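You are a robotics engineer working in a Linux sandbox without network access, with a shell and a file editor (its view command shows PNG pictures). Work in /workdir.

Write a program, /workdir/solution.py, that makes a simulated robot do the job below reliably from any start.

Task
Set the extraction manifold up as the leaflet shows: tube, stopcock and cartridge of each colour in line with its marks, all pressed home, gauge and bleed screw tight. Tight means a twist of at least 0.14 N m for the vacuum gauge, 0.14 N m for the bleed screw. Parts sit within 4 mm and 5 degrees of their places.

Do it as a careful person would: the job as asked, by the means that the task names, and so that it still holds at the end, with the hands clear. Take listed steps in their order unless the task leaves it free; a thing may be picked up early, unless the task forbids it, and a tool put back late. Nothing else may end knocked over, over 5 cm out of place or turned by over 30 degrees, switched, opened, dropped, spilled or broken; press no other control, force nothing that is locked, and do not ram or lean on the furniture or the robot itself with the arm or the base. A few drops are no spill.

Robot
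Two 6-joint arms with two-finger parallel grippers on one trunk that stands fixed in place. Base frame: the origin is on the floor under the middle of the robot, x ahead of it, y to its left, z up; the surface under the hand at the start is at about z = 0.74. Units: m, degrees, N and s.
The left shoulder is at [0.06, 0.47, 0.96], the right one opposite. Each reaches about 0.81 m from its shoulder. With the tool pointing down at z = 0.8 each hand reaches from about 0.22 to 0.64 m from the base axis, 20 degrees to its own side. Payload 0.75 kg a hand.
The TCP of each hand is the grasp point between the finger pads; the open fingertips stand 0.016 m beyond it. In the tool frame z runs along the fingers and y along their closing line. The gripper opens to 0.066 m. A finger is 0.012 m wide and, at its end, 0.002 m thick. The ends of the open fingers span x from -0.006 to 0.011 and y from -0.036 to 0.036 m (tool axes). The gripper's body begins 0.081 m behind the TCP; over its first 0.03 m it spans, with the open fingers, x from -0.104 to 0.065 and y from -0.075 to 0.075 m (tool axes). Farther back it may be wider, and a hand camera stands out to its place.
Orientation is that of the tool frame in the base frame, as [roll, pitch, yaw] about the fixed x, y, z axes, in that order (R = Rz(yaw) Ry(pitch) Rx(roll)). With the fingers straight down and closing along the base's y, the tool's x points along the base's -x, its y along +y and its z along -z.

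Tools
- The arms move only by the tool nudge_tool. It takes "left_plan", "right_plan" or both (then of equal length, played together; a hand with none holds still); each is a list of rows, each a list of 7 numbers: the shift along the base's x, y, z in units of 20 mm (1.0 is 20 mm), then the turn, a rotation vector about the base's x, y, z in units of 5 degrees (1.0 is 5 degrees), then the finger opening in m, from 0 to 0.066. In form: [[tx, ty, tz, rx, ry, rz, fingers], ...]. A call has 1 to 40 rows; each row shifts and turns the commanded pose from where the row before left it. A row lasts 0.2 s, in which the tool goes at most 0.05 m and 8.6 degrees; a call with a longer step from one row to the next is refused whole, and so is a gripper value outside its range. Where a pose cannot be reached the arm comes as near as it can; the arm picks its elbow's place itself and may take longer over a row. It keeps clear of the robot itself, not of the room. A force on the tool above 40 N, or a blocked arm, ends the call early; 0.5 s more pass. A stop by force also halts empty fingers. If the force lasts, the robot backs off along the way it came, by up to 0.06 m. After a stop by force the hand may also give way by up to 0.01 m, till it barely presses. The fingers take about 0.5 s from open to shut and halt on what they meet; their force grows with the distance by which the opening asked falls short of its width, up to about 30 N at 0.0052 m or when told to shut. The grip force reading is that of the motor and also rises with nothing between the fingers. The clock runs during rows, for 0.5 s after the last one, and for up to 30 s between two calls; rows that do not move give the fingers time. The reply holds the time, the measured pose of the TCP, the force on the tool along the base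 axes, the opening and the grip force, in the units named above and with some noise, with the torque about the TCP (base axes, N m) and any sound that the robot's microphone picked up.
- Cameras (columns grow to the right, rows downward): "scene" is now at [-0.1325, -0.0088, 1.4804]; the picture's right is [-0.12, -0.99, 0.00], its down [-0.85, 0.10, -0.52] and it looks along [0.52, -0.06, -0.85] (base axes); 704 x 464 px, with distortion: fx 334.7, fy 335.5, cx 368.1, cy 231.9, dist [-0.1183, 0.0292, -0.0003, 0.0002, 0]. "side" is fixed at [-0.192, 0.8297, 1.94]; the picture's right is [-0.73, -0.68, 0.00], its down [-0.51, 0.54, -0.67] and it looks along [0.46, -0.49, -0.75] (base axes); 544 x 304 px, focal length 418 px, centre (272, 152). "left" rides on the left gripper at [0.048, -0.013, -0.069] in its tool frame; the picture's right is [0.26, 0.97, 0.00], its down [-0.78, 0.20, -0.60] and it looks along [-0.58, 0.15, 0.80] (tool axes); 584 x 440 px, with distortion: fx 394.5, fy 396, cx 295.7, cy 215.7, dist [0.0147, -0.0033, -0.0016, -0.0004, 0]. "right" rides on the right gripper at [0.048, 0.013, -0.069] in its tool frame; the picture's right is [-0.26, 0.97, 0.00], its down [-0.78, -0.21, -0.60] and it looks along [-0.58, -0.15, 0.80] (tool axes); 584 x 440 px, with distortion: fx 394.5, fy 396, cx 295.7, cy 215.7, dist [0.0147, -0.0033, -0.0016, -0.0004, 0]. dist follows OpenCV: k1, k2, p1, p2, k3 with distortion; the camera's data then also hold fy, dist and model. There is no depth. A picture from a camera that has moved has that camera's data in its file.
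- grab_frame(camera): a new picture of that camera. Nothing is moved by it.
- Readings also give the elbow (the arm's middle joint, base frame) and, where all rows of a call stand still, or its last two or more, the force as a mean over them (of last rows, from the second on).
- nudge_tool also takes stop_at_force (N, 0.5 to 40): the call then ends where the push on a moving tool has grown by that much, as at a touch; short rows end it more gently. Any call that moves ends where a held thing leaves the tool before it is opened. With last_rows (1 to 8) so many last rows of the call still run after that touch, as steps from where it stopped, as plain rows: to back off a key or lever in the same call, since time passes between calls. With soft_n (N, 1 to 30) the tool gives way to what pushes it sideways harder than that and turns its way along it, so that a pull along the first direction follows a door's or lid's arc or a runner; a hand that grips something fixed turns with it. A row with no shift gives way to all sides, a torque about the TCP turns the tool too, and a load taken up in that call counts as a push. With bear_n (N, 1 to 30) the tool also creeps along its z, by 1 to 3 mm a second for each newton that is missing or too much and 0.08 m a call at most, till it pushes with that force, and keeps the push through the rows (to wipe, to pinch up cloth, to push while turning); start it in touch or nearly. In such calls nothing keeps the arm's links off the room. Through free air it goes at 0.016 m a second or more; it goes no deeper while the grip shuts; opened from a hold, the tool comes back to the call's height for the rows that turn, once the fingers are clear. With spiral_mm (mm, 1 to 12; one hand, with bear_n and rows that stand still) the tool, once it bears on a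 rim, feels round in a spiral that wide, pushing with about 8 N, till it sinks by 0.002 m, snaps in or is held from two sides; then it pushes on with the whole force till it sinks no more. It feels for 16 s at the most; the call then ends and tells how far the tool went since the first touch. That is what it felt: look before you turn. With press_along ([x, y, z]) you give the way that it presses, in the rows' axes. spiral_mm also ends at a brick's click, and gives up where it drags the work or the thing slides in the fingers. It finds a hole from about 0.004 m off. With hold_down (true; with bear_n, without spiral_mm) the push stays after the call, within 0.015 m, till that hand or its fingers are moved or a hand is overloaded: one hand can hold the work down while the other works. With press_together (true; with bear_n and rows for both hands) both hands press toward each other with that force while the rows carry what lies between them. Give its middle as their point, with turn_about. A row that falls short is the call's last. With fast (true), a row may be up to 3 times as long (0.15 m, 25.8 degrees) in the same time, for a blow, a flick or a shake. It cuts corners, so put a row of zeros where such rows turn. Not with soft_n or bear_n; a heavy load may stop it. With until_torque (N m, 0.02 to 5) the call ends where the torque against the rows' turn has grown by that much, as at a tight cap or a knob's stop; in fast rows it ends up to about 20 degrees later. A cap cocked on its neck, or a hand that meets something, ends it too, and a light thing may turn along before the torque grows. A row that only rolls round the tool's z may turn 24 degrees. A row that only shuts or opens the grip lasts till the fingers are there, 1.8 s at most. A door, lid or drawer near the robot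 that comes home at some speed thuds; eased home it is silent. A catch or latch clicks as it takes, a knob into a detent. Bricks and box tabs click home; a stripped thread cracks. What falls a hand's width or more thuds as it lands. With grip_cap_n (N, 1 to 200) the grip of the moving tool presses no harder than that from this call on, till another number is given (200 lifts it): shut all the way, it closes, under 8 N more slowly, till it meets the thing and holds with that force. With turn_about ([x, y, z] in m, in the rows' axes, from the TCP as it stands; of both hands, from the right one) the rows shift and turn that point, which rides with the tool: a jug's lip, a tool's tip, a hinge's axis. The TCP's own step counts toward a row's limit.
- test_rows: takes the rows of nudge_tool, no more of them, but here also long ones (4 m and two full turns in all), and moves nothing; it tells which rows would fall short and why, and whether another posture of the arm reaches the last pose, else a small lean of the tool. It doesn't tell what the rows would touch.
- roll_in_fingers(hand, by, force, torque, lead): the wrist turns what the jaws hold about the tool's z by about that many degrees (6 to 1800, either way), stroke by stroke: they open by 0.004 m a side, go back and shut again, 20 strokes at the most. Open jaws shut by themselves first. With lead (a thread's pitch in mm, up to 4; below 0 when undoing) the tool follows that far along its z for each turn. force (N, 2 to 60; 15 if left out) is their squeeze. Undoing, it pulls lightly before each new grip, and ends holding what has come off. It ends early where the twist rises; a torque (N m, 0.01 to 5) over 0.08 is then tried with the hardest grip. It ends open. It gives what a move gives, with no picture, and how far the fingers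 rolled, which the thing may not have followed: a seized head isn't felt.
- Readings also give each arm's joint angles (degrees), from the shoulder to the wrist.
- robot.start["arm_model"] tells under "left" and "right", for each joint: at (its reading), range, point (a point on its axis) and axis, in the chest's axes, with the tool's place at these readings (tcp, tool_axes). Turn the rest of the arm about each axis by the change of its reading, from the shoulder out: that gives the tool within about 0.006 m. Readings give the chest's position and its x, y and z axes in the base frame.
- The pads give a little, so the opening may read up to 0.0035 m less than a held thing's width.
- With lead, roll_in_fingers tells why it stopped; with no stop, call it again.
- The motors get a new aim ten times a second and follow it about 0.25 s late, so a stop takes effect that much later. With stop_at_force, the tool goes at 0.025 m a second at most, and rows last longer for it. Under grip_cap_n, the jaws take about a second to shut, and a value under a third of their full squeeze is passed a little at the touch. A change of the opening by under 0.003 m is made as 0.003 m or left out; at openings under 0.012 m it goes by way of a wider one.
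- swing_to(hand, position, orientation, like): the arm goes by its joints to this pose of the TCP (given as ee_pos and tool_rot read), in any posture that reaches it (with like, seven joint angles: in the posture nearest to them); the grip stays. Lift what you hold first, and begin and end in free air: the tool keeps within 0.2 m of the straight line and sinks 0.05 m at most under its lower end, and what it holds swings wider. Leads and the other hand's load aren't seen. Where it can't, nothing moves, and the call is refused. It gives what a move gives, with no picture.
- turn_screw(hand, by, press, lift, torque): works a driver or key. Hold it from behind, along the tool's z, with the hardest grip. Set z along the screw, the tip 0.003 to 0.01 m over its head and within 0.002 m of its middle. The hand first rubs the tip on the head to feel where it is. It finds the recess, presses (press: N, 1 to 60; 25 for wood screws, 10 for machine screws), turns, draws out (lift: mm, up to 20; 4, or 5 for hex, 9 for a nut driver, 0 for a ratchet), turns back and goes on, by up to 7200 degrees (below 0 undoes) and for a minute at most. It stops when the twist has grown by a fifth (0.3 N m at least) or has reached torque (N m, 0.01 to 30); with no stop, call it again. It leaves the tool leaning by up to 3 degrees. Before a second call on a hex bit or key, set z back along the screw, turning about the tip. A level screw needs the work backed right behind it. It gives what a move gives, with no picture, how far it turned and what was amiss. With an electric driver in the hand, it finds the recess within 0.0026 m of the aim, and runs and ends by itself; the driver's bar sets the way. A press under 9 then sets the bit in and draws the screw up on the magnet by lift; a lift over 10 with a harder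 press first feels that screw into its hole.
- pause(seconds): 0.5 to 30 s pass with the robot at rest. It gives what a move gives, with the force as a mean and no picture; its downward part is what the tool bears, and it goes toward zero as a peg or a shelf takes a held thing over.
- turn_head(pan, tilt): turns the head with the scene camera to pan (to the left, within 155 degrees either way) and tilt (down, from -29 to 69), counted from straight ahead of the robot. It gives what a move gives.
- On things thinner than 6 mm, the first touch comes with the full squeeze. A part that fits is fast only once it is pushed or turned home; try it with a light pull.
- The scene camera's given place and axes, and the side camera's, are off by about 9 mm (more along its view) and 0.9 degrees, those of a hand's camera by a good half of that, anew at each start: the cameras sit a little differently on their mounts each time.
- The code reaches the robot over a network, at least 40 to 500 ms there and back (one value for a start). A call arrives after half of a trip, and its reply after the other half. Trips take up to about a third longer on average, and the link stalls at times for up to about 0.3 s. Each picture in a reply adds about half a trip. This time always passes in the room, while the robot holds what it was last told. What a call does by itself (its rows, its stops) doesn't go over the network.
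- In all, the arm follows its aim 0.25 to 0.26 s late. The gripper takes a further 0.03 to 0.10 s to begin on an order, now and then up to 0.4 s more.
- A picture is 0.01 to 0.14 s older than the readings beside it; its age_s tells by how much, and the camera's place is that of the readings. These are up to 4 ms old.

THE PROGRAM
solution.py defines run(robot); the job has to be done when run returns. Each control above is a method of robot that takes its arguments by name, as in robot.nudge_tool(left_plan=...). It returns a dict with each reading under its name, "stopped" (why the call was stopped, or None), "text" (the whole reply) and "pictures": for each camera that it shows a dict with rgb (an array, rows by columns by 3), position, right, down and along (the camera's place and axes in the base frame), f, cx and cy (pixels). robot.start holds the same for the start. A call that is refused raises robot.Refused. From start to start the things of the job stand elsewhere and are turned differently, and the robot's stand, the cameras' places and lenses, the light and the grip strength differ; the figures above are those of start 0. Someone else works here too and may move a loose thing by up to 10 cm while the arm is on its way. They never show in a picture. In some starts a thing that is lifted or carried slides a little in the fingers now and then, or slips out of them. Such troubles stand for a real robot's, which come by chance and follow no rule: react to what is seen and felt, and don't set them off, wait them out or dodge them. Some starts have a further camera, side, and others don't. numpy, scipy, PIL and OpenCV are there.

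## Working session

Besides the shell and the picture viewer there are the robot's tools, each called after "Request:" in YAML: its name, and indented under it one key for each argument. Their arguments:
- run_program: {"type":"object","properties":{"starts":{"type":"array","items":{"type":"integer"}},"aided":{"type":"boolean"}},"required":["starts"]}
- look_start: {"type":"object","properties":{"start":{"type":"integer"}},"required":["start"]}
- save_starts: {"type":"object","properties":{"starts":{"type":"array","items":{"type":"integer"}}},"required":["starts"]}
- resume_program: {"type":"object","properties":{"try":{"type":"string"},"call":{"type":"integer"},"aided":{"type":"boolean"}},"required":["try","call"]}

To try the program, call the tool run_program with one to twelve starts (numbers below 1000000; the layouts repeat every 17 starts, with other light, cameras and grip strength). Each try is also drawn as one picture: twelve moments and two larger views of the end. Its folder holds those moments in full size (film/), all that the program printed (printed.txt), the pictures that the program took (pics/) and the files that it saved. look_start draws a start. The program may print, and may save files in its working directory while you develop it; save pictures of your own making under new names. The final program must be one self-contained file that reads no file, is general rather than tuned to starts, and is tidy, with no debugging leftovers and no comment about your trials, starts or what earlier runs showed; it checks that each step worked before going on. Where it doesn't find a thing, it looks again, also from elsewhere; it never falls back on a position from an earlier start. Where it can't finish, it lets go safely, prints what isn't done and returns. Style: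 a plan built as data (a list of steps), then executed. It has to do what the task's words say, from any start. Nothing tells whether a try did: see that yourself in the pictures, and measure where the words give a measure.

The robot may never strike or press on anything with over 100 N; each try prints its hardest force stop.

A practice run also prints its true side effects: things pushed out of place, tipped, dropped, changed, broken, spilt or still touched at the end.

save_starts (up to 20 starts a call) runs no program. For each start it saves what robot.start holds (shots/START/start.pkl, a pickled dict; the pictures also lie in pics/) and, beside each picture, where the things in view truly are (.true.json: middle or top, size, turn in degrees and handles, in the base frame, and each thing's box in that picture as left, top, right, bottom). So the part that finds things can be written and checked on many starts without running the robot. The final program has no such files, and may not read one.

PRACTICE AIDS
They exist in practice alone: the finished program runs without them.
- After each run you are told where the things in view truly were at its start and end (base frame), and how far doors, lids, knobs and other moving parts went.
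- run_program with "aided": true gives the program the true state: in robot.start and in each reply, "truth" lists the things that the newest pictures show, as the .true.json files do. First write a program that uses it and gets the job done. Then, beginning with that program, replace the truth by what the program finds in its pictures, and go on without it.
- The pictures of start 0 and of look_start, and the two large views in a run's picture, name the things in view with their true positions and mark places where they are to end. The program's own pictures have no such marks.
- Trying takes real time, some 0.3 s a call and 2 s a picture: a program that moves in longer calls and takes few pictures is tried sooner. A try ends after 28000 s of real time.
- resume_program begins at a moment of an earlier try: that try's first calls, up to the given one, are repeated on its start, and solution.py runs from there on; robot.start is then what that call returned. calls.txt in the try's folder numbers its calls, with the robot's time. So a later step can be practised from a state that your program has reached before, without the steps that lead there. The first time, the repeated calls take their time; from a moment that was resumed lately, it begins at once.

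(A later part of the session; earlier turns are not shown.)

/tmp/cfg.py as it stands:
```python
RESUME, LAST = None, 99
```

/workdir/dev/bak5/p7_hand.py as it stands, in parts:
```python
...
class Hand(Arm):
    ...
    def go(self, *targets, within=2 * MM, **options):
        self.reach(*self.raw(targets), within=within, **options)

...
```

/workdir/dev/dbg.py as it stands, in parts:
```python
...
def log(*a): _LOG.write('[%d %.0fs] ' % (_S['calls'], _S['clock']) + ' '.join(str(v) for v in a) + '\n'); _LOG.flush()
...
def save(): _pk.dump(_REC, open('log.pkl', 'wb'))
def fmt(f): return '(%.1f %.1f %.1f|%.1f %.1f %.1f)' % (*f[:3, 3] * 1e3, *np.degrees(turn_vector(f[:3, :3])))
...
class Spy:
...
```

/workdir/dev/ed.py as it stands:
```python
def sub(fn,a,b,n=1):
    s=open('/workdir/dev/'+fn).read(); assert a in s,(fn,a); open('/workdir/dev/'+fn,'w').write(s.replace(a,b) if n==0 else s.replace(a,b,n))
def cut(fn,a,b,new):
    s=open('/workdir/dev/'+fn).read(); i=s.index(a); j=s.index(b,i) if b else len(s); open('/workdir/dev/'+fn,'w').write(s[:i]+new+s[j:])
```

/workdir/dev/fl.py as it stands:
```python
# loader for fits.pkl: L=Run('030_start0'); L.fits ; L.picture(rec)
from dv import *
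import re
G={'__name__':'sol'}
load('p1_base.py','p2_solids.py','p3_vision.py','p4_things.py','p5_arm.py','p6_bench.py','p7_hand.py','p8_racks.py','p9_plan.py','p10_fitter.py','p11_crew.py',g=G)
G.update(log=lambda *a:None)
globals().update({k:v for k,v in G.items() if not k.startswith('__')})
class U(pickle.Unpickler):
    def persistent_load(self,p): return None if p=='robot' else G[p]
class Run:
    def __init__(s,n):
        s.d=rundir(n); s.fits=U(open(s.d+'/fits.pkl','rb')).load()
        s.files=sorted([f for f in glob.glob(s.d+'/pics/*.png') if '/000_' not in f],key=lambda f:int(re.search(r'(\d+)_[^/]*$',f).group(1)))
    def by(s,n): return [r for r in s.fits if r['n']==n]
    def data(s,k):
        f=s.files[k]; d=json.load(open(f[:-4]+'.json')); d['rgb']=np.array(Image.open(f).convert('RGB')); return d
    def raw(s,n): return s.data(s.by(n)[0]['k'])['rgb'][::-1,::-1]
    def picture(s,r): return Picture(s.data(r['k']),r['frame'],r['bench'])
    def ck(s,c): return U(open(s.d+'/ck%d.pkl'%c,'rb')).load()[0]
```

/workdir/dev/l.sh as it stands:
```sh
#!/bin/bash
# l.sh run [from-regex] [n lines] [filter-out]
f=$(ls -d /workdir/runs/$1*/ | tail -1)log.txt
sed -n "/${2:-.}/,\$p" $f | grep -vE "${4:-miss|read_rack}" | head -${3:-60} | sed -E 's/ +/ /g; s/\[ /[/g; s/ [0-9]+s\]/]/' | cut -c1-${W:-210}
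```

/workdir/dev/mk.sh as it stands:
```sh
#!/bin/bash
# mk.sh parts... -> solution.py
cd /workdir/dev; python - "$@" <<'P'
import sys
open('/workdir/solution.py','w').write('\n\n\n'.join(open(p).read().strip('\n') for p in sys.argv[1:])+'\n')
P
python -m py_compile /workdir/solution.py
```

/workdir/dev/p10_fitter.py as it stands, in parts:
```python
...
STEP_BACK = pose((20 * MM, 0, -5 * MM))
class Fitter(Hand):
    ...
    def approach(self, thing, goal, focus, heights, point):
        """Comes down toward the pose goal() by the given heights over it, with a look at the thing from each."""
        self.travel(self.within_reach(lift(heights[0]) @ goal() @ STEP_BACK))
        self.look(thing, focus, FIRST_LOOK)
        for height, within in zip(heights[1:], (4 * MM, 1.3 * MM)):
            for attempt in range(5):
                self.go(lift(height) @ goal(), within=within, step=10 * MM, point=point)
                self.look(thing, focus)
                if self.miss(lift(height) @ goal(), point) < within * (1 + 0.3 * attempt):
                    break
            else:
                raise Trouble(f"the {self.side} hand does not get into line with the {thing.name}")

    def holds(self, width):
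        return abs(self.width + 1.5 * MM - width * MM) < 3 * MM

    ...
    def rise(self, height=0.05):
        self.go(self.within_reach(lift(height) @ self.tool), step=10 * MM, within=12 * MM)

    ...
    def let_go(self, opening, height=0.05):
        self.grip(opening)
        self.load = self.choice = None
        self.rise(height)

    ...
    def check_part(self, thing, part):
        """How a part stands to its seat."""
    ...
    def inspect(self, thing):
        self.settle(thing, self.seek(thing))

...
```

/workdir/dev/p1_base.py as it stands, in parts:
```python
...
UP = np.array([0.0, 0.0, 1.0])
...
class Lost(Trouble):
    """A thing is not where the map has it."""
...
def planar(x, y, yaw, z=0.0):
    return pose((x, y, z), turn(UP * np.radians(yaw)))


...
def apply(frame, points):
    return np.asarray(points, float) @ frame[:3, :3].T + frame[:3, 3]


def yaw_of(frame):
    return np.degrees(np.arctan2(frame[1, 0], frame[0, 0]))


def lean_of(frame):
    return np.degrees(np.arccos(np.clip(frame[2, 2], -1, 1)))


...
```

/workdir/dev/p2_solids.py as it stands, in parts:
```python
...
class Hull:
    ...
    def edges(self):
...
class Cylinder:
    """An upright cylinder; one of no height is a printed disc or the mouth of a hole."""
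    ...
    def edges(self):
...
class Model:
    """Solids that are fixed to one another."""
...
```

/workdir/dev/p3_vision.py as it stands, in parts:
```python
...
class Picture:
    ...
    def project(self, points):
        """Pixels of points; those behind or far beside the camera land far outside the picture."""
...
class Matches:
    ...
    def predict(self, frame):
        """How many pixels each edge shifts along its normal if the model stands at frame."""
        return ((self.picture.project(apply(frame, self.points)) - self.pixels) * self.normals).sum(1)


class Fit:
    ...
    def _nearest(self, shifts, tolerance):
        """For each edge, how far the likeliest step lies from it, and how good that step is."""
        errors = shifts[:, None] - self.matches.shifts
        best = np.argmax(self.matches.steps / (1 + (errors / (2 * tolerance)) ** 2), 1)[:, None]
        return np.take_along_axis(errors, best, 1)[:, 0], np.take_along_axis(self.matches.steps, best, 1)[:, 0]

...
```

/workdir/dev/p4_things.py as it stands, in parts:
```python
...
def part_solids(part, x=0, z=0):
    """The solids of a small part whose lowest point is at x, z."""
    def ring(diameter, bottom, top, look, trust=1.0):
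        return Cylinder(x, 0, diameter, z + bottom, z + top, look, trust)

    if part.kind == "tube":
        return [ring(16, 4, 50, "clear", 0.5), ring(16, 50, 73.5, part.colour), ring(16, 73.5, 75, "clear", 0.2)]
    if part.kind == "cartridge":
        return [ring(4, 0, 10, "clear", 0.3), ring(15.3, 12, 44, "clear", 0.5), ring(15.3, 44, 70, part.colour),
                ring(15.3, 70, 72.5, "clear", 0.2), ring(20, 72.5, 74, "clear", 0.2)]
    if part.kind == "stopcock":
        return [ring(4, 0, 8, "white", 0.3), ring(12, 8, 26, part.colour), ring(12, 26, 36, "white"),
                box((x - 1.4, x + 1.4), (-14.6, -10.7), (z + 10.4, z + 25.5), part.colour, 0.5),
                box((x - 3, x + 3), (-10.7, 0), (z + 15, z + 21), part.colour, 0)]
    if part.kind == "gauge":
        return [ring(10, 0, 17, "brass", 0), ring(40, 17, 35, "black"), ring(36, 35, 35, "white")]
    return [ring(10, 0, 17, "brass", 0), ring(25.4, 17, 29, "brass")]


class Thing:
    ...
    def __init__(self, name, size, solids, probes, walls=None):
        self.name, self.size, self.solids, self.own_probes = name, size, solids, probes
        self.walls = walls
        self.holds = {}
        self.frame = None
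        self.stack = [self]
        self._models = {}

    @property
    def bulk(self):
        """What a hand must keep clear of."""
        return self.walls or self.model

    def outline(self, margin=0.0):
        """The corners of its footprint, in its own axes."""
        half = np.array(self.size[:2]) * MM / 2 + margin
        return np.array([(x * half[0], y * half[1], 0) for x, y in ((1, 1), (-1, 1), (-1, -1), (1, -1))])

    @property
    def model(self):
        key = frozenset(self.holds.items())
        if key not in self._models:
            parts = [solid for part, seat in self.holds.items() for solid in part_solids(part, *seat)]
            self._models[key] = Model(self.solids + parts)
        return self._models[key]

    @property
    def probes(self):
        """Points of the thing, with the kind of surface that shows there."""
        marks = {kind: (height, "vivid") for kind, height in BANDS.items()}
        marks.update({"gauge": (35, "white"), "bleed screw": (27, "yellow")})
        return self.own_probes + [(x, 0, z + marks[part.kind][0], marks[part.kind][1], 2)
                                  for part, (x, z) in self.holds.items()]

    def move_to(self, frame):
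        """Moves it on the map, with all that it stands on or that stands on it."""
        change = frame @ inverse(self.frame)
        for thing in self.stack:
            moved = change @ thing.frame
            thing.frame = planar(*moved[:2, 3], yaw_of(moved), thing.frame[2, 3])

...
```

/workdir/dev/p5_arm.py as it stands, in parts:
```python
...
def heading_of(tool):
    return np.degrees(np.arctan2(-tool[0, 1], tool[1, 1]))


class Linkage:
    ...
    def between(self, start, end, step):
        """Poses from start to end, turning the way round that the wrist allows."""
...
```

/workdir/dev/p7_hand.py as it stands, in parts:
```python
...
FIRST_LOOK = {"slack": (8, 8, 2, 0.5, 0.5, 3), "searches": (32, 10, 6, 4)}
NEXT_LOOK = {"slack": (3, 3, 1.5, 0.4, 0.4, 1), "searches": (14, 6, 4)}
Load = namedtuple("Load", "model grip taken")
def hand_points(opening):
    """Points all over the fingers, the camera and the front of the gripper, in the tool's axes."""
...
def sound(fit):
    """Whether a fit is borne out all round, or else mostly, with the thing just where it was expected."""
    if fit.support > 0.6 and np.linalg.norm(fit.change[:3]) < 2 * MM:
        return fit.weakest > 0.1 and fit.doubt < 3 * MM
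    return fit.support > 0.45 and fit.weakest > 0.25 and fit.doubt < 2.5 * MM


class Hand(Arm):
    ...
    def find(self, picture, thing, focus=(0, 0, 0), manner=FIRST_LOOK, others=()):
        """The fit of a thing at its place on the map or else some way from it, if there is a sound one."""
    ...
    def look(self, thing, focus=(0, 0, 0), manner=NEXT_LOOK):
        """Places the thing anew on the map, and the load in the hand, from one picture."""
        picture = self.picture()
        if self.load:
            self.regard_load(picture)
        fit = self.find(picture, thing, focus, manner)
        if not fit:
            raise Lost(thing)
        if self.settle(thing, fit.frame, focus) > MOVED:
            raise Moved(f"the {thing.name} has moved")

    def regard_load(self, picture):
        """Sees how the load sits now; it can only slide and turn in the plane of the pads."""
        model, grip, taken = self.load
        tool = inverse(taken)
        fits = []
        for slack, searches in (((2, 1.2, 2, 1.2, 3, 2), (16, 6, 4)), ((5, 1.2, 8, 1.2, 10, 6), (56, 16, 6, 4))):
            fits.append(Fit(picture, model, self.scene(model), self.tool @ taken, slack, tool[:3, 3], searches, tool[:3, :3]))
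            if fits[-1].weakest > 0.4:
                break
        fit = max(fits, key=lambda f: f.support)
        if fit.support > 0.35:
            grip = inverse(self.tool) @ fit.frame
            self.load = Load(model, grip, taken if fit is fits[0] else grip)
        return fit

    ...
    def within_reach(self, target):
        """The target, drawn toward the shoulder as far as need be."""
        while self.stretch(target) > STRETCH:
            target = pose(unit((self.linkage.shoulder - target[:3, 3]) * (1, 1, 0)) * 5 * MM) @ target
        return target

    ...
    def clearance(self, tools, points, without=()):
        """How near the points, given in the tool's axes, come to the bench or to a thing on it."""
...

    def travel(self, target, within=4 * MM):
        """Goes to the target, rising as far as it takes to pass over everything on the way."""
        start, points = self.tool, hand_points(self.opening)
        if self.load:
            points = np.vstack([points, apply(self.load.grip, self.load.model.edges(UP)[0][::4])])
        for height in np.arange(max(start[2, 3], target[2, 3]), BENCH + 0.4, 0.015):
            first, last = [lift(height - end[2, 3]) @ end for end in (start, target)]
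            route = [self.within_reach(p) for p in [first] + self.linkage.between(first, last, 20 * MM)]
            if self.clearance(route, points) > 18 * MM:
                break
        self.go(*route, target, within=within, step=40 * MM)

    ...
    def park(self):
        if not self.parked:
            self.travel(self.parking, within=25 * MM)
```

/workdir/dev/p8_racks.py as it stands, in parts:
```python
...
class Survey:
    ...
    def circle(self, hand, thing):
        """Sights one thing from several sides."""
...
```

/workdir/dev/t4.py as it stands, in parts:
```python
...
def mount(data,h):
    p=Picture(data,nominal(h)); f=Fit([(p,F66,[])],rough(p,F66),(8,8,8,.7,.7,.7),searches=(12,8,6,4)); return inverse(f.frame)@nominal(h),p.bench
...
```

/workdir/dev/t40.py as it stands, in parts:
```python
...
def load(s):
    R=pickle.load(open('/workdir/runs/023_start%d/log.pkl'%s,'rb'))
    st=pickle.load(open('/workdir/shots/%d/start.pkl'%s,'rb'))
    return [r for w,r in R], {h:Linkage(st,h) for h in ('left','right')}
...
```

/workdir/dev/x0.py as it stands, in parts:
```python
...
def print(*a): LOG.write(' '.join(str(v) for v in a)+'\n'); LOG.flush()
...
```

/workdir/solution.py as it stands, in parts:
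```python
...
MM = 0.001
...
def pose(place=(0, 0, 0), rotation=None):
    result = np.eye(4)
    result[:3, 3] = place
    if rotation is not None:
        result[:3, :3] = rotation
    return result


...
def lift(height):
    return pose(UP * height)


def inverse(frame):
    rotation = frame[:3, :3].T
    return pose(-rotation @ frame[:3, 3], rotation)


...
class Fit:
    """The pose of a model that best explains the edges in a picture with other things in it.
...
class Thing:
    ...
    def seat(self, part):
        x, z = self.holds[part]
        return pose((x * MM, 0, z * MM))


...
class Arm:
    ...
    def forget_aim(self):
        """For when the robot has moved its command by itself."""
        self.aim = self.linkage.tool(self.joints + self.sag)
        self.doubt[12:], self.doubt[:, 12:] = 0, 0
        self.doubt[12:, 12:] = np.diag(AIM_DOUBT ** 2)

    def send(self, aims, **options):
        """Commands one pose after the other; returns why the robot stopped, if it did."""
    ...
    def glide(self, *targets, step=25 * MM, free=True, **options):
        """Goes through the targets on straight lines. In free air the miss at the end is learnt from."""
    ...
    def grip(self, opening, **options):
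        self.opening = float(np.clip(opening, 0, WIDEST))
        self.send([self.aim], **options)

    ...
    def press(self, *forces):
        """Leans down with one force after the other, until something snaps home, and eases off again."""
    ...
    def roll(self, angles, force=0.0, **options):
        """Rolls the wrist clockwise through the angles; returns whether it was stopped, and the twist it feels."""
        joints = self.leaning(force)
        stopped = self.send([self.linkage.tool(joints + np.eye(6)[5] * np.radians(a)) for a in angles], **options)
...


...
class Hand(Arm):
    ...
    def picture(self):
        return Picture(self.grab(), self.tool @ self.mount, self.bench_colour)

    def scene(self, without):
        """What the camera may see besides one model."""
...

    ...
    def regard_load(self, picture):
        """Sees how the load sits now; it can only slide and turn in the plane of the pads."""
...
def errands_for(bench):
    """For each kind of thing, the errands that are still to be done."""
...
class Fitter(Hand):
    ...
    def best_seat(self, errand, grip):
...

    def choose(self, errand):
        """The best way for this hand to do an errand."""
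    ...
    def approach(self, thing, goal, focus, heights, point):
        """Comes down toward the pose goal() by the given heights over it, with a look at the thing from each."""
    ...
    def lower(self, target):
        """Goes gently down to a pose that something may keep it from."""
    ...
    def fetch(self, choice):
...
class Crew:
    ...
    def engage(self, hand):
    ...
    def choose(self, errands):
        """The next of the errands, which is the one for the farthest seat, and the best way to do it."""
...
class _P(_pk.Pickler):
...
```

View /tmp/a.png

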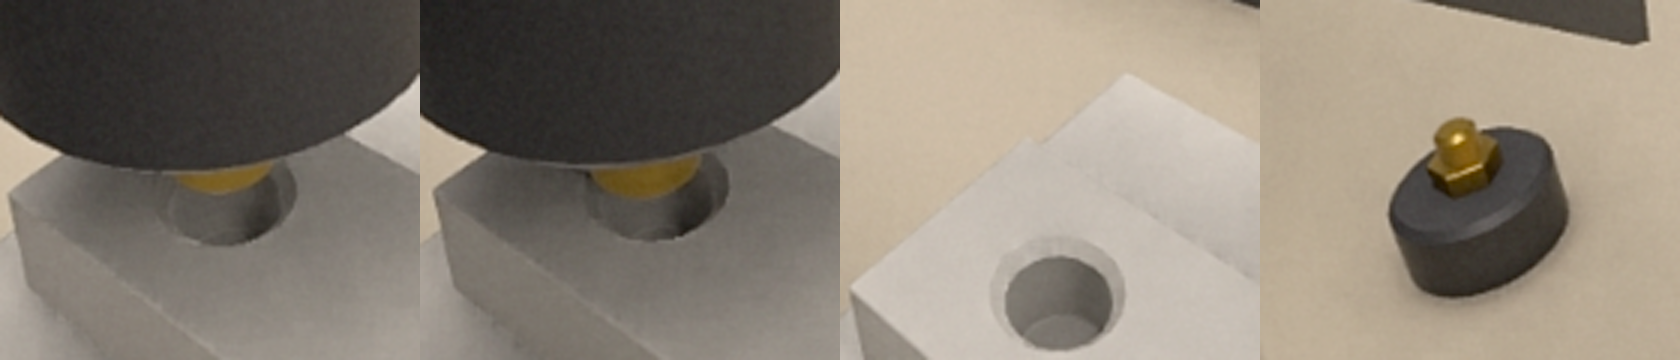

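```bash
cd /workdir/dev && cat > xrun.py <<'E'
def run(robot):
    robot = Spy(robot)
    class U(_pk.Unpickler):
        def persistent_load(self, p): return robot if p == 'robot' else globals()[p]
    crew, s = U(open(RESUME, 'rb')).load(); _S.update(s, grabs=0)
    try: experiment(crew)
    except Exception:
        import traceback; log('CRASH', traceback.format_exc()[-700:])
    _P(open('fits.pkl', 'wb')).dump(_REC)
E
cat > x.sh <<'E'
#!/bin/bash
# x.sh exp.py run call -> experiment solution.py
cd /workdir/dev; echo "RESUME = '$(ls -d /workdir/runs/$2*/ | tail -1)ck$3.pkl'" > /tmp/cfg.py
./mk.sh $(ls p[0-9]_*.py p1[0-9]_*.py | sort -V) dbg.py /tmp/cfg.py $1 xrun.py
E
chmod +x x.sh; cat > e50.py <<'E'
def experiment(crew):
    lid = crew.bench.lid
    choice = crew.choose(errands_for(crew.bench)['bleed screw']); h = crew.engage(choice.hand); h.fetch(choice)
    errand = choice.errand; seat = h.best_seat(errand, choice.grip)[1]
    def goal(): return lid.frame @ seat @ inverse(h.load.grip)
    def see(tag):
        p = h.picture(); h.regard_load(p)
        f = Fit(p, lid.model, h.scene(lid.model), lid.frame, (4, 4, 6, 2, 2, 1), seat[:3, 3], (24, 8, 4))
        log('SEE', tag, 'rel', fmt(inverse(f.frame @ seat) @ h.tool @ h.load.grip), 'lid', (f.change[:3] * 1e3).round(1), np.degrees(f.change[3:]).round(1), 'tool', fmt(inverse(lid.frame @ seat) @ h.tool @ inverse(choice.grip)), 'slid', fmt(choice.grip @ h.load.grip))
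    for off, mode in ((0, 'press'), (2, 'press'), (3, 'spiral'), (0, 'turn20'), (0, 'turn60'), (0, 'turn150')):
        log('=====', off, mode)
        def g(): return pose((0, off * MM, 0)) @ goal()
        h.approach(lid, g, seat[:3, 3], np.array([25, 12, 5]) * MM, h.load.grip[:3, 3])
        see('over')
        if mode == 'spiral':
            h.lower(lift(1.5 * MM) @ g()); see('low')
            h.send([h.aim] * 2, bear_n=5, spiral_mm=4, press_along=[0, 0, -1]); h.forget_aim(); see('spiral')
        else:
            h.lower(lift(-1.5 * MM) @ g()); see('low')
            if mode[:4] == 'turn':
                h.roll(range(4, int(mode[4:]) + 1, 4), force=2); see('turned')
            else:
                h.snapped = False; h.press(4); see('pressed')
        h.glide(h.tool, free=False); see('eased')
        h.glide(lift(0.008) @ h.tool, step=4 * MM, free=False); see('pulled')
        if np.linalg.norm(h.load.grip[:3, 3] - inverse(choice.grip)[:3, 3]) > 8 * MM: return
E
./x.sh e50.py 030_start2 327
```

```text
(no output)
```

Request:
resume_program:
  try: "030_start2"
  call: 327
  aided: true

```text
start 2: the program crashed; ended at 864 s after 84 calls; force stops 1, the hardest at 47 N; side effects: wj bleed is still touched; picture: runs/031_start2/film.png
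truly, at the start (base frame, m): manifold tank middle [0.387, -0.079, 0.787], turned -160.0 degrees; tube carrier middle [0.265, 0.291, 0.782], turned -86.0 degrees; manifold lid middle [0.296, -0.337, 0.765], turned -88.0 degrees; red collection tube middle [0.42, 0.253, 0.781], turned -63.0 degrees; yellow collection tube middle [0.37, 0.352, 0.781], turned -63.0 degrees; green collection tube middle [0.436, 0.22, 0.781], turned -63.0 degrees; blue collection tube middle [0.386, 0.319, 0.781], turned -63.0 degrees; purple collection tube middle [0.403, 0.286, 0.781], turned -63.0 degrees; red stopcock middle [0.41, -0.357, 0.766], turned -96.0 degrees; red cartridge middle [0.515, 0.328, 0.781], turned -87.0 degrees; yellow stopcock middle [0.405, -0.394, 0.766], turned -96.0 degrees; yellow cartridge middle [0.521, 0.217, 0.781], turned -87.0 degrees; green stopcock middle [0.418, -0.284, 0.766], turned -96.0 degrees; green cartridge middle [0.517, 0.291, 0.781], turned -87.0 degrees; blue stopcock middle [0.401, -0.431, 0.766], turned -96.0 degrees; blue cartridge middle [0.513, 0.365, 0.781], turned -87.0 degrees
truly, at the end (base frame, m): manifold tank middle [0.306, -0.031, 0.787], turned -92.0 degrees; tube carrier middle [0.307, -0.031, 0.788], turned -92.0 degrees; manifold lid middle [0.322, -0.044, 0.85], turned -102.0 degrees; red collection tube middle [0.31, 0.036, 0.787], turned -119.0 degrees; yellow collection tube middle [0.309, 0.002, 0.787], turned -137.0 degrees; green collection tube middle [0.308, -0.032, 0.787], turned -120.0 degrees; blue collection tube middle [0.306, -0.065, 0.787], turned -108.0 degrees; purple collection tube middle [0.305, -0.1, 0.787], turned -93.0 degrees; red stopcock middle [0.41, -0.357, 0.766], turned -96.0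 degrees; red cartridge middle [0.515, 0.328, 0.781], turned -87.0 degrees; yellow stopcock middle [0.405, -0.394, 0.766], turned -96.0 degrees; yellow cartridge middle [0.521, 0.217, 0.781], turned -87.0 degrees; green stopcock middle [0.418, -0.284, 0.766], turned -96.0 degrees; green cartridge middle [0.517, 0.291, 0.781], turned -87.0 degrees; blue stopcock middle [0.401, -0.431, 0.766], turned -96.0 degrees; blue cartridge middle [0.513, 0.365, 0.781], turned -87.0 degrees
Traceback (most recent call last):
  File "solution.py", line 2033, in run
    _P(open('fits.pkl', 'wb')).dump(_REC)
    ^^
NameError: name '_P' is not defined. Did you mean: 'UP'?
```

```bash
cd /workdir/dev; W=220 ./l.sh 031 '=====' 100 'miss|fit p|go<'
```

```text
[337] ===== 0 press
[345] SEE over rel (0.5 -0.0 5.0|0.1 -0.5 -0.0) lid [-0.2 0.1 0.4] [-0.1 -0.3 -0. ] tool (1.9 -0.0 5.1|-0.1 -3.3 -0.3) slid (-1.2 -0.0 0.4|0.1 3.1 0.2)
[346] nudge r 4 lower<experiment F [-1.9 -0.8 13.1] w24.6 z888.6
[347] SEE low rel (1.9 -0.2 2.7|-0.1 -0.6 -0.0) lid [0.3 0. -0. ] [-0.2 -0.3 -0. ] tool (3.1 -0.4 2.2|-0.2 -3.5 -0.2) slid (-1.4 0.1 0.5|0.1 3.4 0.2)
[348] nudge r 5 press<experiment F [1.2 1.8 14.4] w24.3 z888.4
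[349] nudge r 3 press<experiment F [-3.8 -5.2 -2.3] w24.3 z888.5
[350] SEE pressed rel (2.9 -0.8 2.4|-0.2 -0.6 -0.0) lid [0.2 -0.2 0.1] [-0.3 -0.2 0. ] tool (3.8 -0.6 2.1|-0.1 -3.8 -0.2) slid (-1.1 -0.1 0.5|0.1 3.6 0.2)
[351] nudge r 3 experiment F [-1.9 -2.3 -2. ] w24.3 z888.9
[352] SEE eased rel (3.3 -0.9 2.7|-0.1 -0.8 -0.0) lid [0.2 0. 0.3] [-0.2 -0.4 -0. ] tool (4.3 -0.9 2.5|-0.2 -3.8 -0.2) slid (-1.0 -0.1 0.5|0.1 3.5 0.2)
[353] nudge r 5 experiment F [-0.5 -0.9 -7. ] w24.3 z894.7
[354] SEE pulled rel (3.3 -0.7 8.7|-0.2 -0.5 0.0) lid [0.2 -0.3 0.1] [-0.3 -0.4 -0. ] tool (4.1 -0.6 8.3|-0.2 -3.5 -0.2) slid (-1.1 -0.0 0.6|0.1 3.5 0.2)
[354] ===== 2 press
[362] SEE over rel (2.4 0.6 4.3|0.2 -0.7 0.1) lid [0.1 -0.1 -0.1] [-0.2 -0.4 -0.1] tool (3.4 0.7 3.7|0.1 -3.7 -0.1) slid (-1.1 -0.1 0.6|0.1 3.5 0.2)
[363] nudge r 4 lower<experiment F [-2.2 -2.8 10.7] w24.3 z888.4
[364] SEE low rel (3.3 0.9 2.3|-0.0 -1.0 0.2) lid [-0.1 -0.2 0.4] [-0.3 -0.4 -0.1] tool (4.3 1.3 2.1|-0.0 -3.9 -0.1) slid (-1.1 -0.1 0.6|0.0 3.5 0.2)
[365] nudge r 5 press<experiment F [1.9 1.1 18.1] w24.3 z888.3
[366] nudge r 3 press<experiment F [-0.3 -1. -2.3] w24.3 z888.4
[367] SEE pressed rel (3.4 0.7 2.2|-0.1 -0.9 0.1) lid [-0.2 -0. 0.4] [-0.1 -0.4 -0.1] tool (4.6 1.0 2.1|-0.2 -4.0 -0.1) slid (-1.0 -0.1 0.6|0.0 3.5 0.2)
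[368] nudge r 3 experiment F [-2.9 -3.7 -3.7] w24.3 z888.8
[369] SEE eased rel (3.5 0.8 2.7|-0.1 -0.9 0.1) lid [0. -0.2 0.4] [-0.1 -0.5 -0.1] tool (4.5 1.1 2.5|-0.2 -3.9 -0.1) slid (-1.0 -0.1 0.6|0.1 3.6 0.2)
[370] nudge r 5 experiment F [0.2 -0.4 -7. ] w24.3 z895.0
[371] SEE pulled rel (2.8 0.5 9.4|-0.3 -0.4 0.1) lid [-0.1 -0.4 0.1] [-0.3 -0.3 -0.1] tool (4.1 1.0 8.7|-0.3 -3.6 -0.2) slid (-1.3 0.0 0.9|0.0 3.7 0.2)
[371] ===== 3 spiral
[380] SEE over rel (2.5 1.3 4.0|-0.3 -0.5 -0.1) lid [-0. -0.1 0.4] [-0.5 -0.2 -0.1] tool (3.9 1.5 4.2|0.1 -5.8 -0.6) slid (-1.4 -0.1 0.3|-0.1 5.8 0.5)
[381] nudge r 3 lower<experiment F [-2.6 -2.4 3.4] w24.3 z888.3
[382] SEE low rel (2.4 1.1 1.1|-0.4 -0.6 0.4) lid [0.1 -0.1 0.4] [-0.6 -0.1 -0.1] tool (3.5 1.3 1.4|0.1 -5.9 -0.2) slid (-1.3 -0.2 0.3|-0.1 5.6 0.5)
[383] nudge r 2 experiment {'bear_n': 5, 'spiral_mm': 4, 'press_along': [0, 0, -1]} F [-4.7 -15.1 8.8] w24.5 z886.4 the right tool went since the first touch: [-0.0004, -0.002, -0.0016]
[384] SEE spiral rel (0.1 -0.2 -0.2|-0.6 0.9 -0.1) lid [0.3 -0.5 0.7] [-0.6 -0.5 -0.1] tool (1.5 0.4 -0.4|-0.3 -6.0 -0.7) slid (-1.8 -0.3 1.2|-0.0 7.6 0.5)
[385] nudge r 3 experiment F [-4.2 -14.5 9.2] w24.5 z886.4
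[386] SEE eased rel (-0.8 -0.2 0.6|-0.7 1.7 -0.2) lid [-0. -0.4 0.4] [-0.6 -0.2 -0.1] tool (1.5 0.4 -0.4|-0.3 -5.9 -0.7) slid (-2.3 -0.3 1.7|-0.0 8.0 0.5)
[387] nudge r 5 experiment F [-1.8 -9.5 -5.5] w24.5 z889.8
[388] SEE pulled rel (-1.0 -0.1 1.0|-0.6 2.2 -0.3) lid [-0.5 -0.4 3.4] [-0.5 -0.4 0.1] tool (1.9 0.7 3.0|-0.4 -5.3 -0.7) slid (-2.4 -0.3 1.7|-0.0 8.1 0.5)
[388] ===== 0 turn20
[399] SEE over rel (1.4 0.1 5.0|-0.3 -1.1 -0.1) lid [-0. -0.1 0.6] [-0.6 -0.4 -0.2] tool (4.4 0.4 4.5|-0.0 -9.1 -0.7) slid (-2.8 -0.3 1.6|0.0 8.7 0.5)
[400] nudge r 4 lower<experiment F [3.2 2.2 7.5] w24.5 z887.1
[401] SEE low rel (2.1 -0.1 -1.4|-0.4 -0.4 0.1) lid [-0.4 -0.3 0.2] [-0.6 -0.3 -0.1] tool (3.7 0.6 -0.5|-0.0 -9.0 -0.6) slid (-1.5 -0.4 -0.4|-0.0 9.3 0.5)
[402] nudge r 5 roll<experiment F [-1.5 -2.3 9.9] w24.6 z886.3
[403] SEE turned rel (2.2 0.1 -1.6|2.7 0.1 -18.7) lid [-0.6 -0.2 -0.3] [-0.2 0. -0. ] tool (3.6 0.6 -1.3|1.4 -8.9 -19.4) slid (-1.0 -0.5 -0.4|-0.0 9.2 0.5)
[404] nudge r 3 experiment F [1.8 3.5 -2. ] w24.6 z886.5
[405] SEE eased rel (2.3 0.1 -1.5|2.6 0.3 -18.6) lid [-0.2 -0.4 -0.2] [-0.2 0.2 -0.2] tool (3.1 0.7 -1.1|1.4 -8.8 -19.5) slid (-0.9 -0.5 -0.5|-0.0 9.2 0.5)
[406] nudge r 5 experiment F [1. 1.5 -11.8] w24.6 z890.4
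[407] SEE pulled rel (2.3 0.2 -1.4|2.6 0.2 -18.6) lid [0.1 0.1 3.7] [-0.6 -0.5 -0.1] tool (3.2 0.1 2.8|1.3 -8.3 -19.4) slid (-1.0 -0.4 -0.4|-0.0 9.3 0.5)
[407] ===== 0 turn60
[411] CRASH Traceback (most recent call last):
 File "solution.py", line 2030, in run
 try: experiment(crew)
 ~~~~~~~~~~^^^^^^
 File "solution.py", line 2009, in experiment
 h.approach(lid, g, seat[:3, 3], np.array([25, 12, 5]) * MM, h.load.grip[:3, 3])
 ~~~~~~~~~~^^^^^^^^^^^^^^^^^^^^^^^^^^^^^^^^^^^^^^^^^^^^^^^^^^^^^^^^^^^^^^^^^^^^^
 File "solution.py", line 1539, in approach
 self.look(thing, focus)
 ~~~~~~~~~^^^^^^^^^^^^^^
 File "solution.py", line 1094, in look
 raise Moved(f"the {thing.name} has moved")
<run_path>.Moved: the lid has moved
```

```bash
cd /workdir/dev && sed -i '1i class _P(_pk.Pickler):\n    def persistent_id(self, o):\n        if isinstance(o, Spy): return "robot"\n        if isinstance(o, type) and globals().get(o.__name__) is o: return o.__name__\ndef checkpoint(crew): pass' xrun.py && cat >> fl.py <<'E'
def draw(pic,model,frame,box,sc=4,gamma=0.7):
    """raw crop (unflipped box x0,y0,x1,y1 in flipped coordinates) with all model edge points"""
    im=np.clip(pic.colours*pic.bench*(170/pic.bench.mean()),0,255); im=(255*(im/255)**gamma).astype('uint8')[::-1,::-1]
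    x0,y0,x1,y1=box; im=np.ascontiguousarray(cv2.resize(im[y0:y1,x0:x1],None,fx=sc,fy=sc,interpolation=cv2.INTER_CUBIC))
    if model is not None:
        px=pic.size-1-pic.project(apply(frame,model.edges(apply(inverse(frame),pic.eye))[0]))
        for p in px: cv2.circle(im,tuple(int(v) for v in ((p-(x0,y0)+0.5)*sc-0.5)*16),22,(0,255,255),-1,cv2.LINE_AA,4)
    return im
def around(pic,model,frame,m=14):
    px=pic.size-1-pic.project(apply(frame,model.corners)); lo=np.maximum(px.min(0)-m,0).astype(int); hi=np.minimum(px.max(0)+m,pic.size).astype(int)
    return (*lo,*hi)
E
python - <<'E'
from fl import *
L=Run('030_start2'); ims=[]
rs=[r for r in L.fits if r['who'].startswith('regard_load') ]
for r in rs:
    if r['n'] in (121,124): print(r['n'],r['call'],r['a'][0],r['result'][:3,3])
for n in (124,):
    r=[r for r in rs if r['n']==n][0]; p=L.picture(r); ims.append(draw(p,r['model'],r['guess'],around(p,r['model'],r['guess']),3))
r=[r for r in rs if 247<r['call']<273][-2]; p=L.picture(r); ims.append(draw(p,r['model'],r['guess'],around(p,r['model'],r['guess']),3))
r=[r for r in rs if r['n']==189][0]; p=L.picture(r); ims.append(draw(p,r['model'],r['result'],around(p,r['model'],r['result']),3))
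r=[r for r in rs if 462<r['call']<485][-1]; p=L.picture(r); ims.append(draw(p,r['model'],r['result'],around(p,r['model'],r['result']),3))
H=max(i.shape[0] for i in ims); Image.fromarray(np.hstack([np.pad(i,((0,H-i.shape[0]),(0,4),(0,0))) for i in ims])).save('/tmp/a.png')
E
```

```text
121 337 (2, 1.2, 2, 1.2, 3, 2) [ 0.501 -0.278  0.801]
124 343 (2, 1.2, 2, 1.2, 3, 2) [ 0.309 -0.15   0.861]
```

View /tmp/a.png

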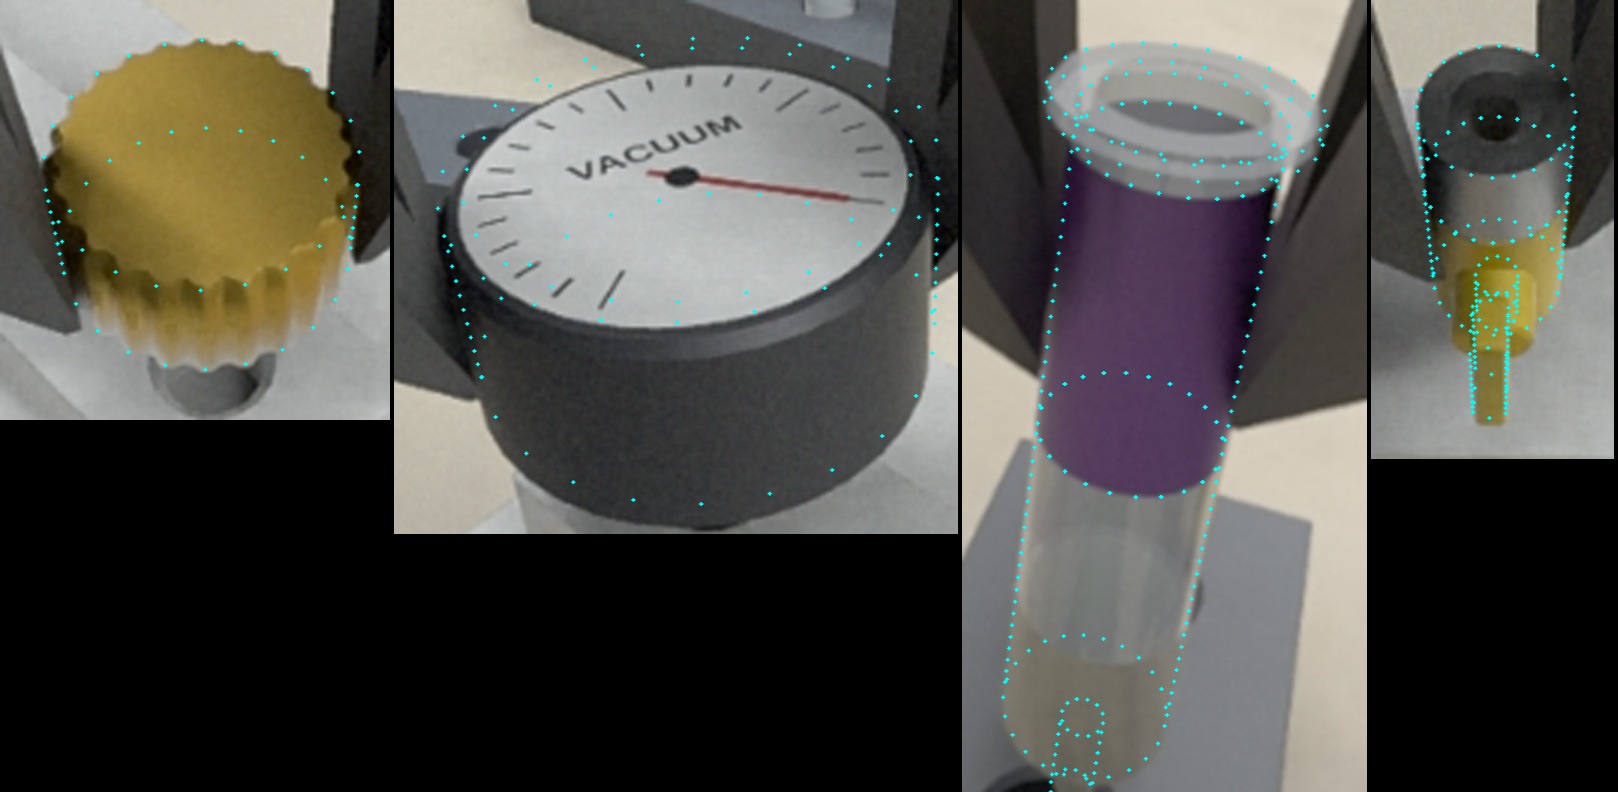

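```bash
cd /workdir/dev && cat > t50.py <<'E'
from fl import *
L0,L2=Run('030_start0'),Run('030_start2')
def loads(L,a,b): 
    seen=set(); out=[]
    for r in L.fits:
        if r['who'].startswith('regard_load') and a<r['call']<b and r['n'] not in seen: seen.add(r['n']); out.append(r)
    return out
C=lambda d,b,t,l,tr=1.0: Cylinder(0,0,d,b,t,l,tr)
def test(name,rs,solids):
    out=[]
    for L,r,g in rs:
        p=L.picture(r); a=r['a']
        f=Fit(p,Model(solids),r['others'],g,(5,1.2,8,1.2,10,6),a[1],(16,6,4,4),a[3])
        e,q=f._nearest(f.matches.predict(f.frame),1.0); ok=(np.abs(e)<2.5)&(q>0.12)
        out.append([f.support,f.weakest,np.sqrt((e[ok]**2).mean()),*(f.change[:3]*1e3),*np.degrees(f.change[3:5])])
    out=np.array(out); print(name,out[:,:3].mean(0).round(2),'ch',out[:,3:].mean(0).round(1),'pitch',out[:,-1].round(1))
def first(L,a,b):
    rs=loads(L,a,b); t0=rs[0]['others'][0][1]; grip=inverse(t0)@rs[0]['guess']
    return [(L,r,r['others'][0][1]@grip) for r in rs[:4]]
B=first(L2,327,344); Gg=first(L0,241,259)+first(L2,247,268)
if __name__=='__main__':
  for d in (25,25.4,25.8):
    for b in (16.5,17,17.5): test(('bleed',d,b),B,[C(d,b,29,'brass')])
  test('bleed ch',B,[C(25.6,17,28.3,'brass'),C(24.6,28.3,29,'brass')])
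  test('gauge old',Gg,[C(40,17,35,'black'),C(36,35,35,'white')])
  for top in (33.5,34):
    for b in (17,18,18.5):
      for face in (35.5,36,36.5): test(('gauge',top,b,face),Gg,[C(40,b,top,'black'),C(37.5,top,35,'black'),C(face,35,35,'white')])
E
python t50.py
```

```text
('bleed', 25, 16.5) [0.64 0.52 0.99] ch [ 0.3 -0.4  0.  -0.1  3.1] pitch [3.7 4.2 2.6 2. ]
('bleed', 25, 17) [0.63 0.49 0.88] ch [ 0.  -0.4  0.2 -0.1  2.9] pitch [3.9 3.1 2.5 2.2]
('bleed', 25, 17.5) [0.63 0.5  0.92] ch [-0.1 -0.4  0.4 -0.1  3.1] pitch [3.8 3.4 2.8 2.3]
('bleed', 25.4, 16.5) [0.63 0.52 0.93] ch [ 0.8 -0.5 -0.8 -0.1  3. ] pitch [3.8 3.6 2.6 2.2]
('bleed', 25.4, 17) [0.65 0.55 0.87] ch [ 0.4 -0.5 -0.3 -0.1  3.4] pitch [4.1 3.3 3.7 2.4]
('bleed', 25.4, 17.5) [0.64 0.5  0.86] ch [ 0.1 -0.4  0.1 -0.1  3.5] pitch [4.1 3.7 3.9 2.4]
('bleed', 25.8, 16.5) [0.61 0.46 0.83] ch [ 0.9 -0.4 -1.  -0.1  3.6] pitch [4.  3.4 3.5 3.4]
('bleed', 25.8, 17) [0.62 0.49 0.85] ch [ 1.  -0.5 -1.1 -0.1  3.8] pitch [4.3 3.5 3.9 3.4]
('bleed', 25.8, 17.5) [0.62 0.49 0.86] ch [ 0.8 -0.4 -0.8 -0.1  4. ] pitch [4.3 4.1 4.1 3.7]
bleed ch [0.66 0.58 0.66] ch [-0.4 -0.6  0.2 -0.1 -0.1] pitch [-1.2  0.3  0.4  0.3]
gauge old [0.62 0.5  0.78] ch [-0.4  0.5 -0.3  0.1  0.3] pitch [ 0.2  0.6  0.5  0.5  0.4 -0.1 -0.   0.1]
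('gauge', 33.5, 17, 35.5) [0.58 0.48 0.92] ch [-0.7  0.6  0.   0.1 -0.7] pitch [-1.  -0.2 -0.7 -0.8 -0.9 -0.8 -0.7 -0.8]
('gauge', 33.5, 17, 36) [0.62 0.53 0.96] ch [ 0.2  0.5 -0.7  0.4  0.9] pitch [ 1.1  2.8  1.5  2.4 -0.2 -0.1 -0.1 -0.1]
('gauge', 33.5, 17, 36.5) [0.63 0.56 0.73] ch [-0.2  0.5 -0.4  0.3  0.9] pitch [0.5 1.2 1.  1.1 1.8 0.6 0.7 0.6]
('gauge', 33.5, 18, 35.5) [0.58 0.45 0.95] ch [-1.3  0.8  0.1  0.5  0.6] pitch [ 1.5  1.9  1.5  0.4 -0.2 -0.1 -0.  -0.4]
('gauge', 33.5, 18, 36) [0.53 0.42 1.13] ch [-0.2  0.5 -0.9  0.5  2.3] pitch [ 2.6  3.5  5.1  3.8  3.2  0.2 -0.  -0.1]
('gauge', 33.5, 18, 36.5) [0.5  0.25 0.78] ch [ 0.2  0.4 -0.6  0.1  0.7] pitch [-0.2 -0.1  0.6 -0.1  4.2  0.3  0.3  0.3]
('gauge', 33.5, 18.5, 35.5) [0.54 0.36 1.02] ch [-1.2  0.7 -0.   0.5  0.8] pitch [ 1.4  1.9  1.9  1.9  0.3 -0.2 -0.3 -0.4]
('gauge', 33.5, 18.5, 36) [0.48 0.27 1.09] ch [-0.1  0.5 -0.9  0.3  2. ] pitch [ 1.7  1.9  5.7  2.5  4.   0.  -0.1 -0.1]
('gauge', 33.5, 18.5, 36.5) [0.5  0.24 0.87] ch [ 0.4  0.4 -0.7  0.2  0.6] pitch [ 0.1 -0.6 -0.4 -0.6  5.2  0.3  0.2  0.3]
('gauge', 34, 17, 35.5) [0.63 0.57 0.59] ch [-0.6  0.6 -0.1 -0.  -0.5] pitch [-0.5 -0.2 -0.4 -0.5 -0.4 -0.7 -0.6 -0.6]
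('gauge', 34, 17, 36) [0.63 0.56 0.64] ch [-0.5  0.6 -0.1 -0.  -0.1] pitch [-0.1  0.  -0.  -0.1  0.1 -0.2 -0.1 -0.1]
('gauge', 34, 17, 36.5) [0.65 0.58 0.83] ch [-0.2  0.5 -0.2  0.5  0.3] pitch [ 0.3 -0.5  0.8 -0.5  0.7  0.4  0.5  0.5]
('gauge', 34, 18, 35.5) [0.6  0.5  0.78] ch [-1.2  0.8  0.2  0.4  0.4] pitch [ 0.5  0.7  0.8  0.7  1.2  0.  -0.1 -0.3]
('gauge', 34, 18, 36) [0.54 0.33 0.86] ch [-0.5  0.6 -0.3  0.3  0.8] pitch [ 2.2  0.2  2.4 -0.   1.4  0.2 -0.2 -0.2]
('gauge', 34, 18, 36.5) [0.53 0.25 0.92] ch [ 0.3  0.4 -0.6  0.1  0.4] pitch [ 0.4 -0.8  0.5 -0.8  3.4  0.2  0.2  0.2]
('gauge', 34, 18.5, 35.5) [0.55 0.3  0.72] ch [-0.5  0.7 -0.4  0.3  0.4] pitch [-0.5  0.3  0.1  0.3  4.5 -0.2 -0.5 -0.6]
('gauge', 34, 18.5, 36) [0.52 0.25 0.83] ch [-0.2  0.6 -0.4  0.2  0.2] pitch [-0.2 -0.4 -0.3 -0.4  3.8 -0.1 -0.2 -0.2]
('gauge', 34, 18.5, 36.5) [0.53 0.25 0.93] ch [ 0.6  0.4 -0.8  0.2  0.5] pitch [ 0.4 -0.8  0.2 -0.8  4.8  0.1  0.2  0.2]
```

```bash
cd /workdir/dev && python - <<'E'
from ed import *
sub('p4_things.py','''ring(40, 17, 35, "black"), ring(36, 35, 35, "white")]
    return [ring(10, 0, 17, "brass", 0), ring(25.4, 17, 29, "brass")]''','''ring(40, 17, 34, "black"), ring(37.5, 34, 35, "black"),
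                ring(35.8, 35, 35, "white")]
    return [ring(10, 0, 17, "brass", 0), ring(25.6, 17, 28.3, "brass"), ring(24.6, 28.3, 29, "brass")]''')
sub('p7_hand.py','''        fit = max(fits, key=lambda f: f.support)
        if fit.support > 0.35:''','''        fit = fits[-1] if fits[-1].support > fits[0].support + 0.1 else fits[0]
        if fit.support > 0.35:''')
sub('p7_hand.py','''NEXT_LOOK = {"slack": (3, 3, 1.5, 0.4, 0.4, 1), "searches": (14, 6, 4)}''','''NEXT_LOOK = {"slack": (1.5, 1.5, 1.2, 0.3, 0.3, 0.5), "searches": (14, 6, 4)}''')
sub('p7_hand.py','''        fit = self.find(picture, thing, focus, manner)
        if not fit:
            raise Lost(thing)
        if self.settle''','''        if manner is NEXT_LOOK:
            fit = Fit(picture, thing.model, self.scene(thing.model), thing.frame, pivot=focus, **manner)
            if not sound(fit) and fit.matches.count < 100:
                return
        if manner is not NEXT_LOOK or not sound(fit):
            fit = self.find(picture, thing, focus)
        if not fit:
            raise Lost(thing)
        if self.settle''')
sub('p7_hand.py','''    def travel(self, target, within=4 * MM):
        """Goes to the target, rising as far as it takes to pass over everything on the way."""
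        start, points = self.tool, hand_points(self.opening)
        if self.load:
            points = np.vstack([points, apply(self.load.grip, self.load.model.edges(UP)[0][::4])])
''','''    @property
    def points(self):
        """Points all over the hand and its load."""
        carried = [apply(self.load.grip, self.load.model.edges(UP)[0][::4])] if self.load else []
        return np.vstack([hand_points(self.opening), *carried])

    def vantage(self, hover, place):
        """The camera looks forward past the fingertips, so it sees a place below from some way back.
        Returns such a pose, and one over the hover pose that it can go straight on to."""
        points, backward = self.points, apply(planar(0, 0, heading_of(hover)), (-1, 0, 0))
        for height in np.arange(0, 0.09, 0.01):
            over = lift(height) @ hover
            for back in np.arange(0.01, 0.13, 0.01):
                view = pose(back * backward) @ over
                x, _, z = apply(inverse(view), place) - self.mount[:3, 3]
                if -x > 0.42 * z:
                    break
            if self.clearance(self.linkage.between(over, view, 10 * MM), points) > 8 * MM:
                break
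        return self.within_reach(view), self.within_reach(over)

    def travel(self, target, within=4 * MM):
        """Goes to the target, rising as far as it takes to pass over everything on the way."""
        start, points = self.tool, self.points
''')
sub('p10_fitter.py','''        self.travel(self.within_reach(lift(heights[0]) @ goal() @ STEP_BACK))
        self.look(thing, focus, FIRST_LOOK)
        for height, within in zip(heights[1:], (4 * MM, 1.3 * MM)):
            for attempt in range(5):
                self.go(lift(height) @ goal(), within=within, step=10 * MM, point=point)
''','''        def vantage():
            return self.vantage(lift(heights[0]) @ goal(), apply(thing.frame, focus))

        self.travel(vantage()[0])
        self.look(thing, focus, FIRST_LOOK)
        way = [vantage()[1]]
        for height, within in zip(heights[1:], (4 * MM, 1.3 * MM)):
            for attempt in range(5):
                self.go(*way, lift(height) @ goal(), within=within, step=10 * MM, point=point)
                way = []
''')
E
cat > e51.py <<'E'
def experiment(crew):
    lid = crew.bench.lid
    for off in ((0, 0), (2.5, 0), (-2.5, 0), (0, 2.5), (0, 0)):
        choice = crew.choose(errands_for(crew.bench)['cartridge']); h = crew.engage(choice.hand)
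        log('=====', choice.errand.name, h.side, off, 'tilt %.0f' % (180 - lean_of(choice.grip)), 'turns %.0f %.0f' % (yaw_of(choice.start), yaw_of(choice.seat)))
        h.fetch(choice)
        errand = choice.errand; seat = h.best_seat(errand, choice.grip)[1]
        def goal(): return lid.frame @ seat @ pose((off[0] * MM, off[1] * MM, 0)) @ inverse(h.load.grip)
        def see(tag):
            p = h.picture(); h.regard_load(p)
            log('SEE', tag, 'rel', fmt(inverse(lid.frame @ seat) @ h.tool @ h.load.grip), 'slid', fmt(choice.grip @ h.load.grip))
        h.approach(lid, goal, seat[:3, 3] + UP * 8 * MM, np.array([38, 23, 12]) * MM, h.load.grip[:3, 3])
        log('SEE over', fmt(inverse(lid.frame @ seat) @ h.tool @ h.load.grip), 'slid', fmt(choice.grip @ h.load.grip))
        h.snapped = False
        h.send([h.aim] * 2, bear_n=10, spiral_mm=4, press_along=[0, 0, -1]); h.forget_aim(); see('spiral')
        if not h.snapped:
            h.glide(h.tool, free=False); h.press(11, 16, 20, 24); see('pressed')
        else: h.glide(h.tool, free=False)
        if not h.snapped: log('NOSNAP')
        lid.holds[errand.part] = tuple(seat[[0, 2], 3] / MM)
        h.let_go(26 * MM, 0.025); h.check_part(lid, errand.part); h.rise(0.025)
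    crew.park(); h = crew.hands[1]; h.inspect(lid)
E
./x.sh e51.py 030_start2 561
```

```text
(no output)
```

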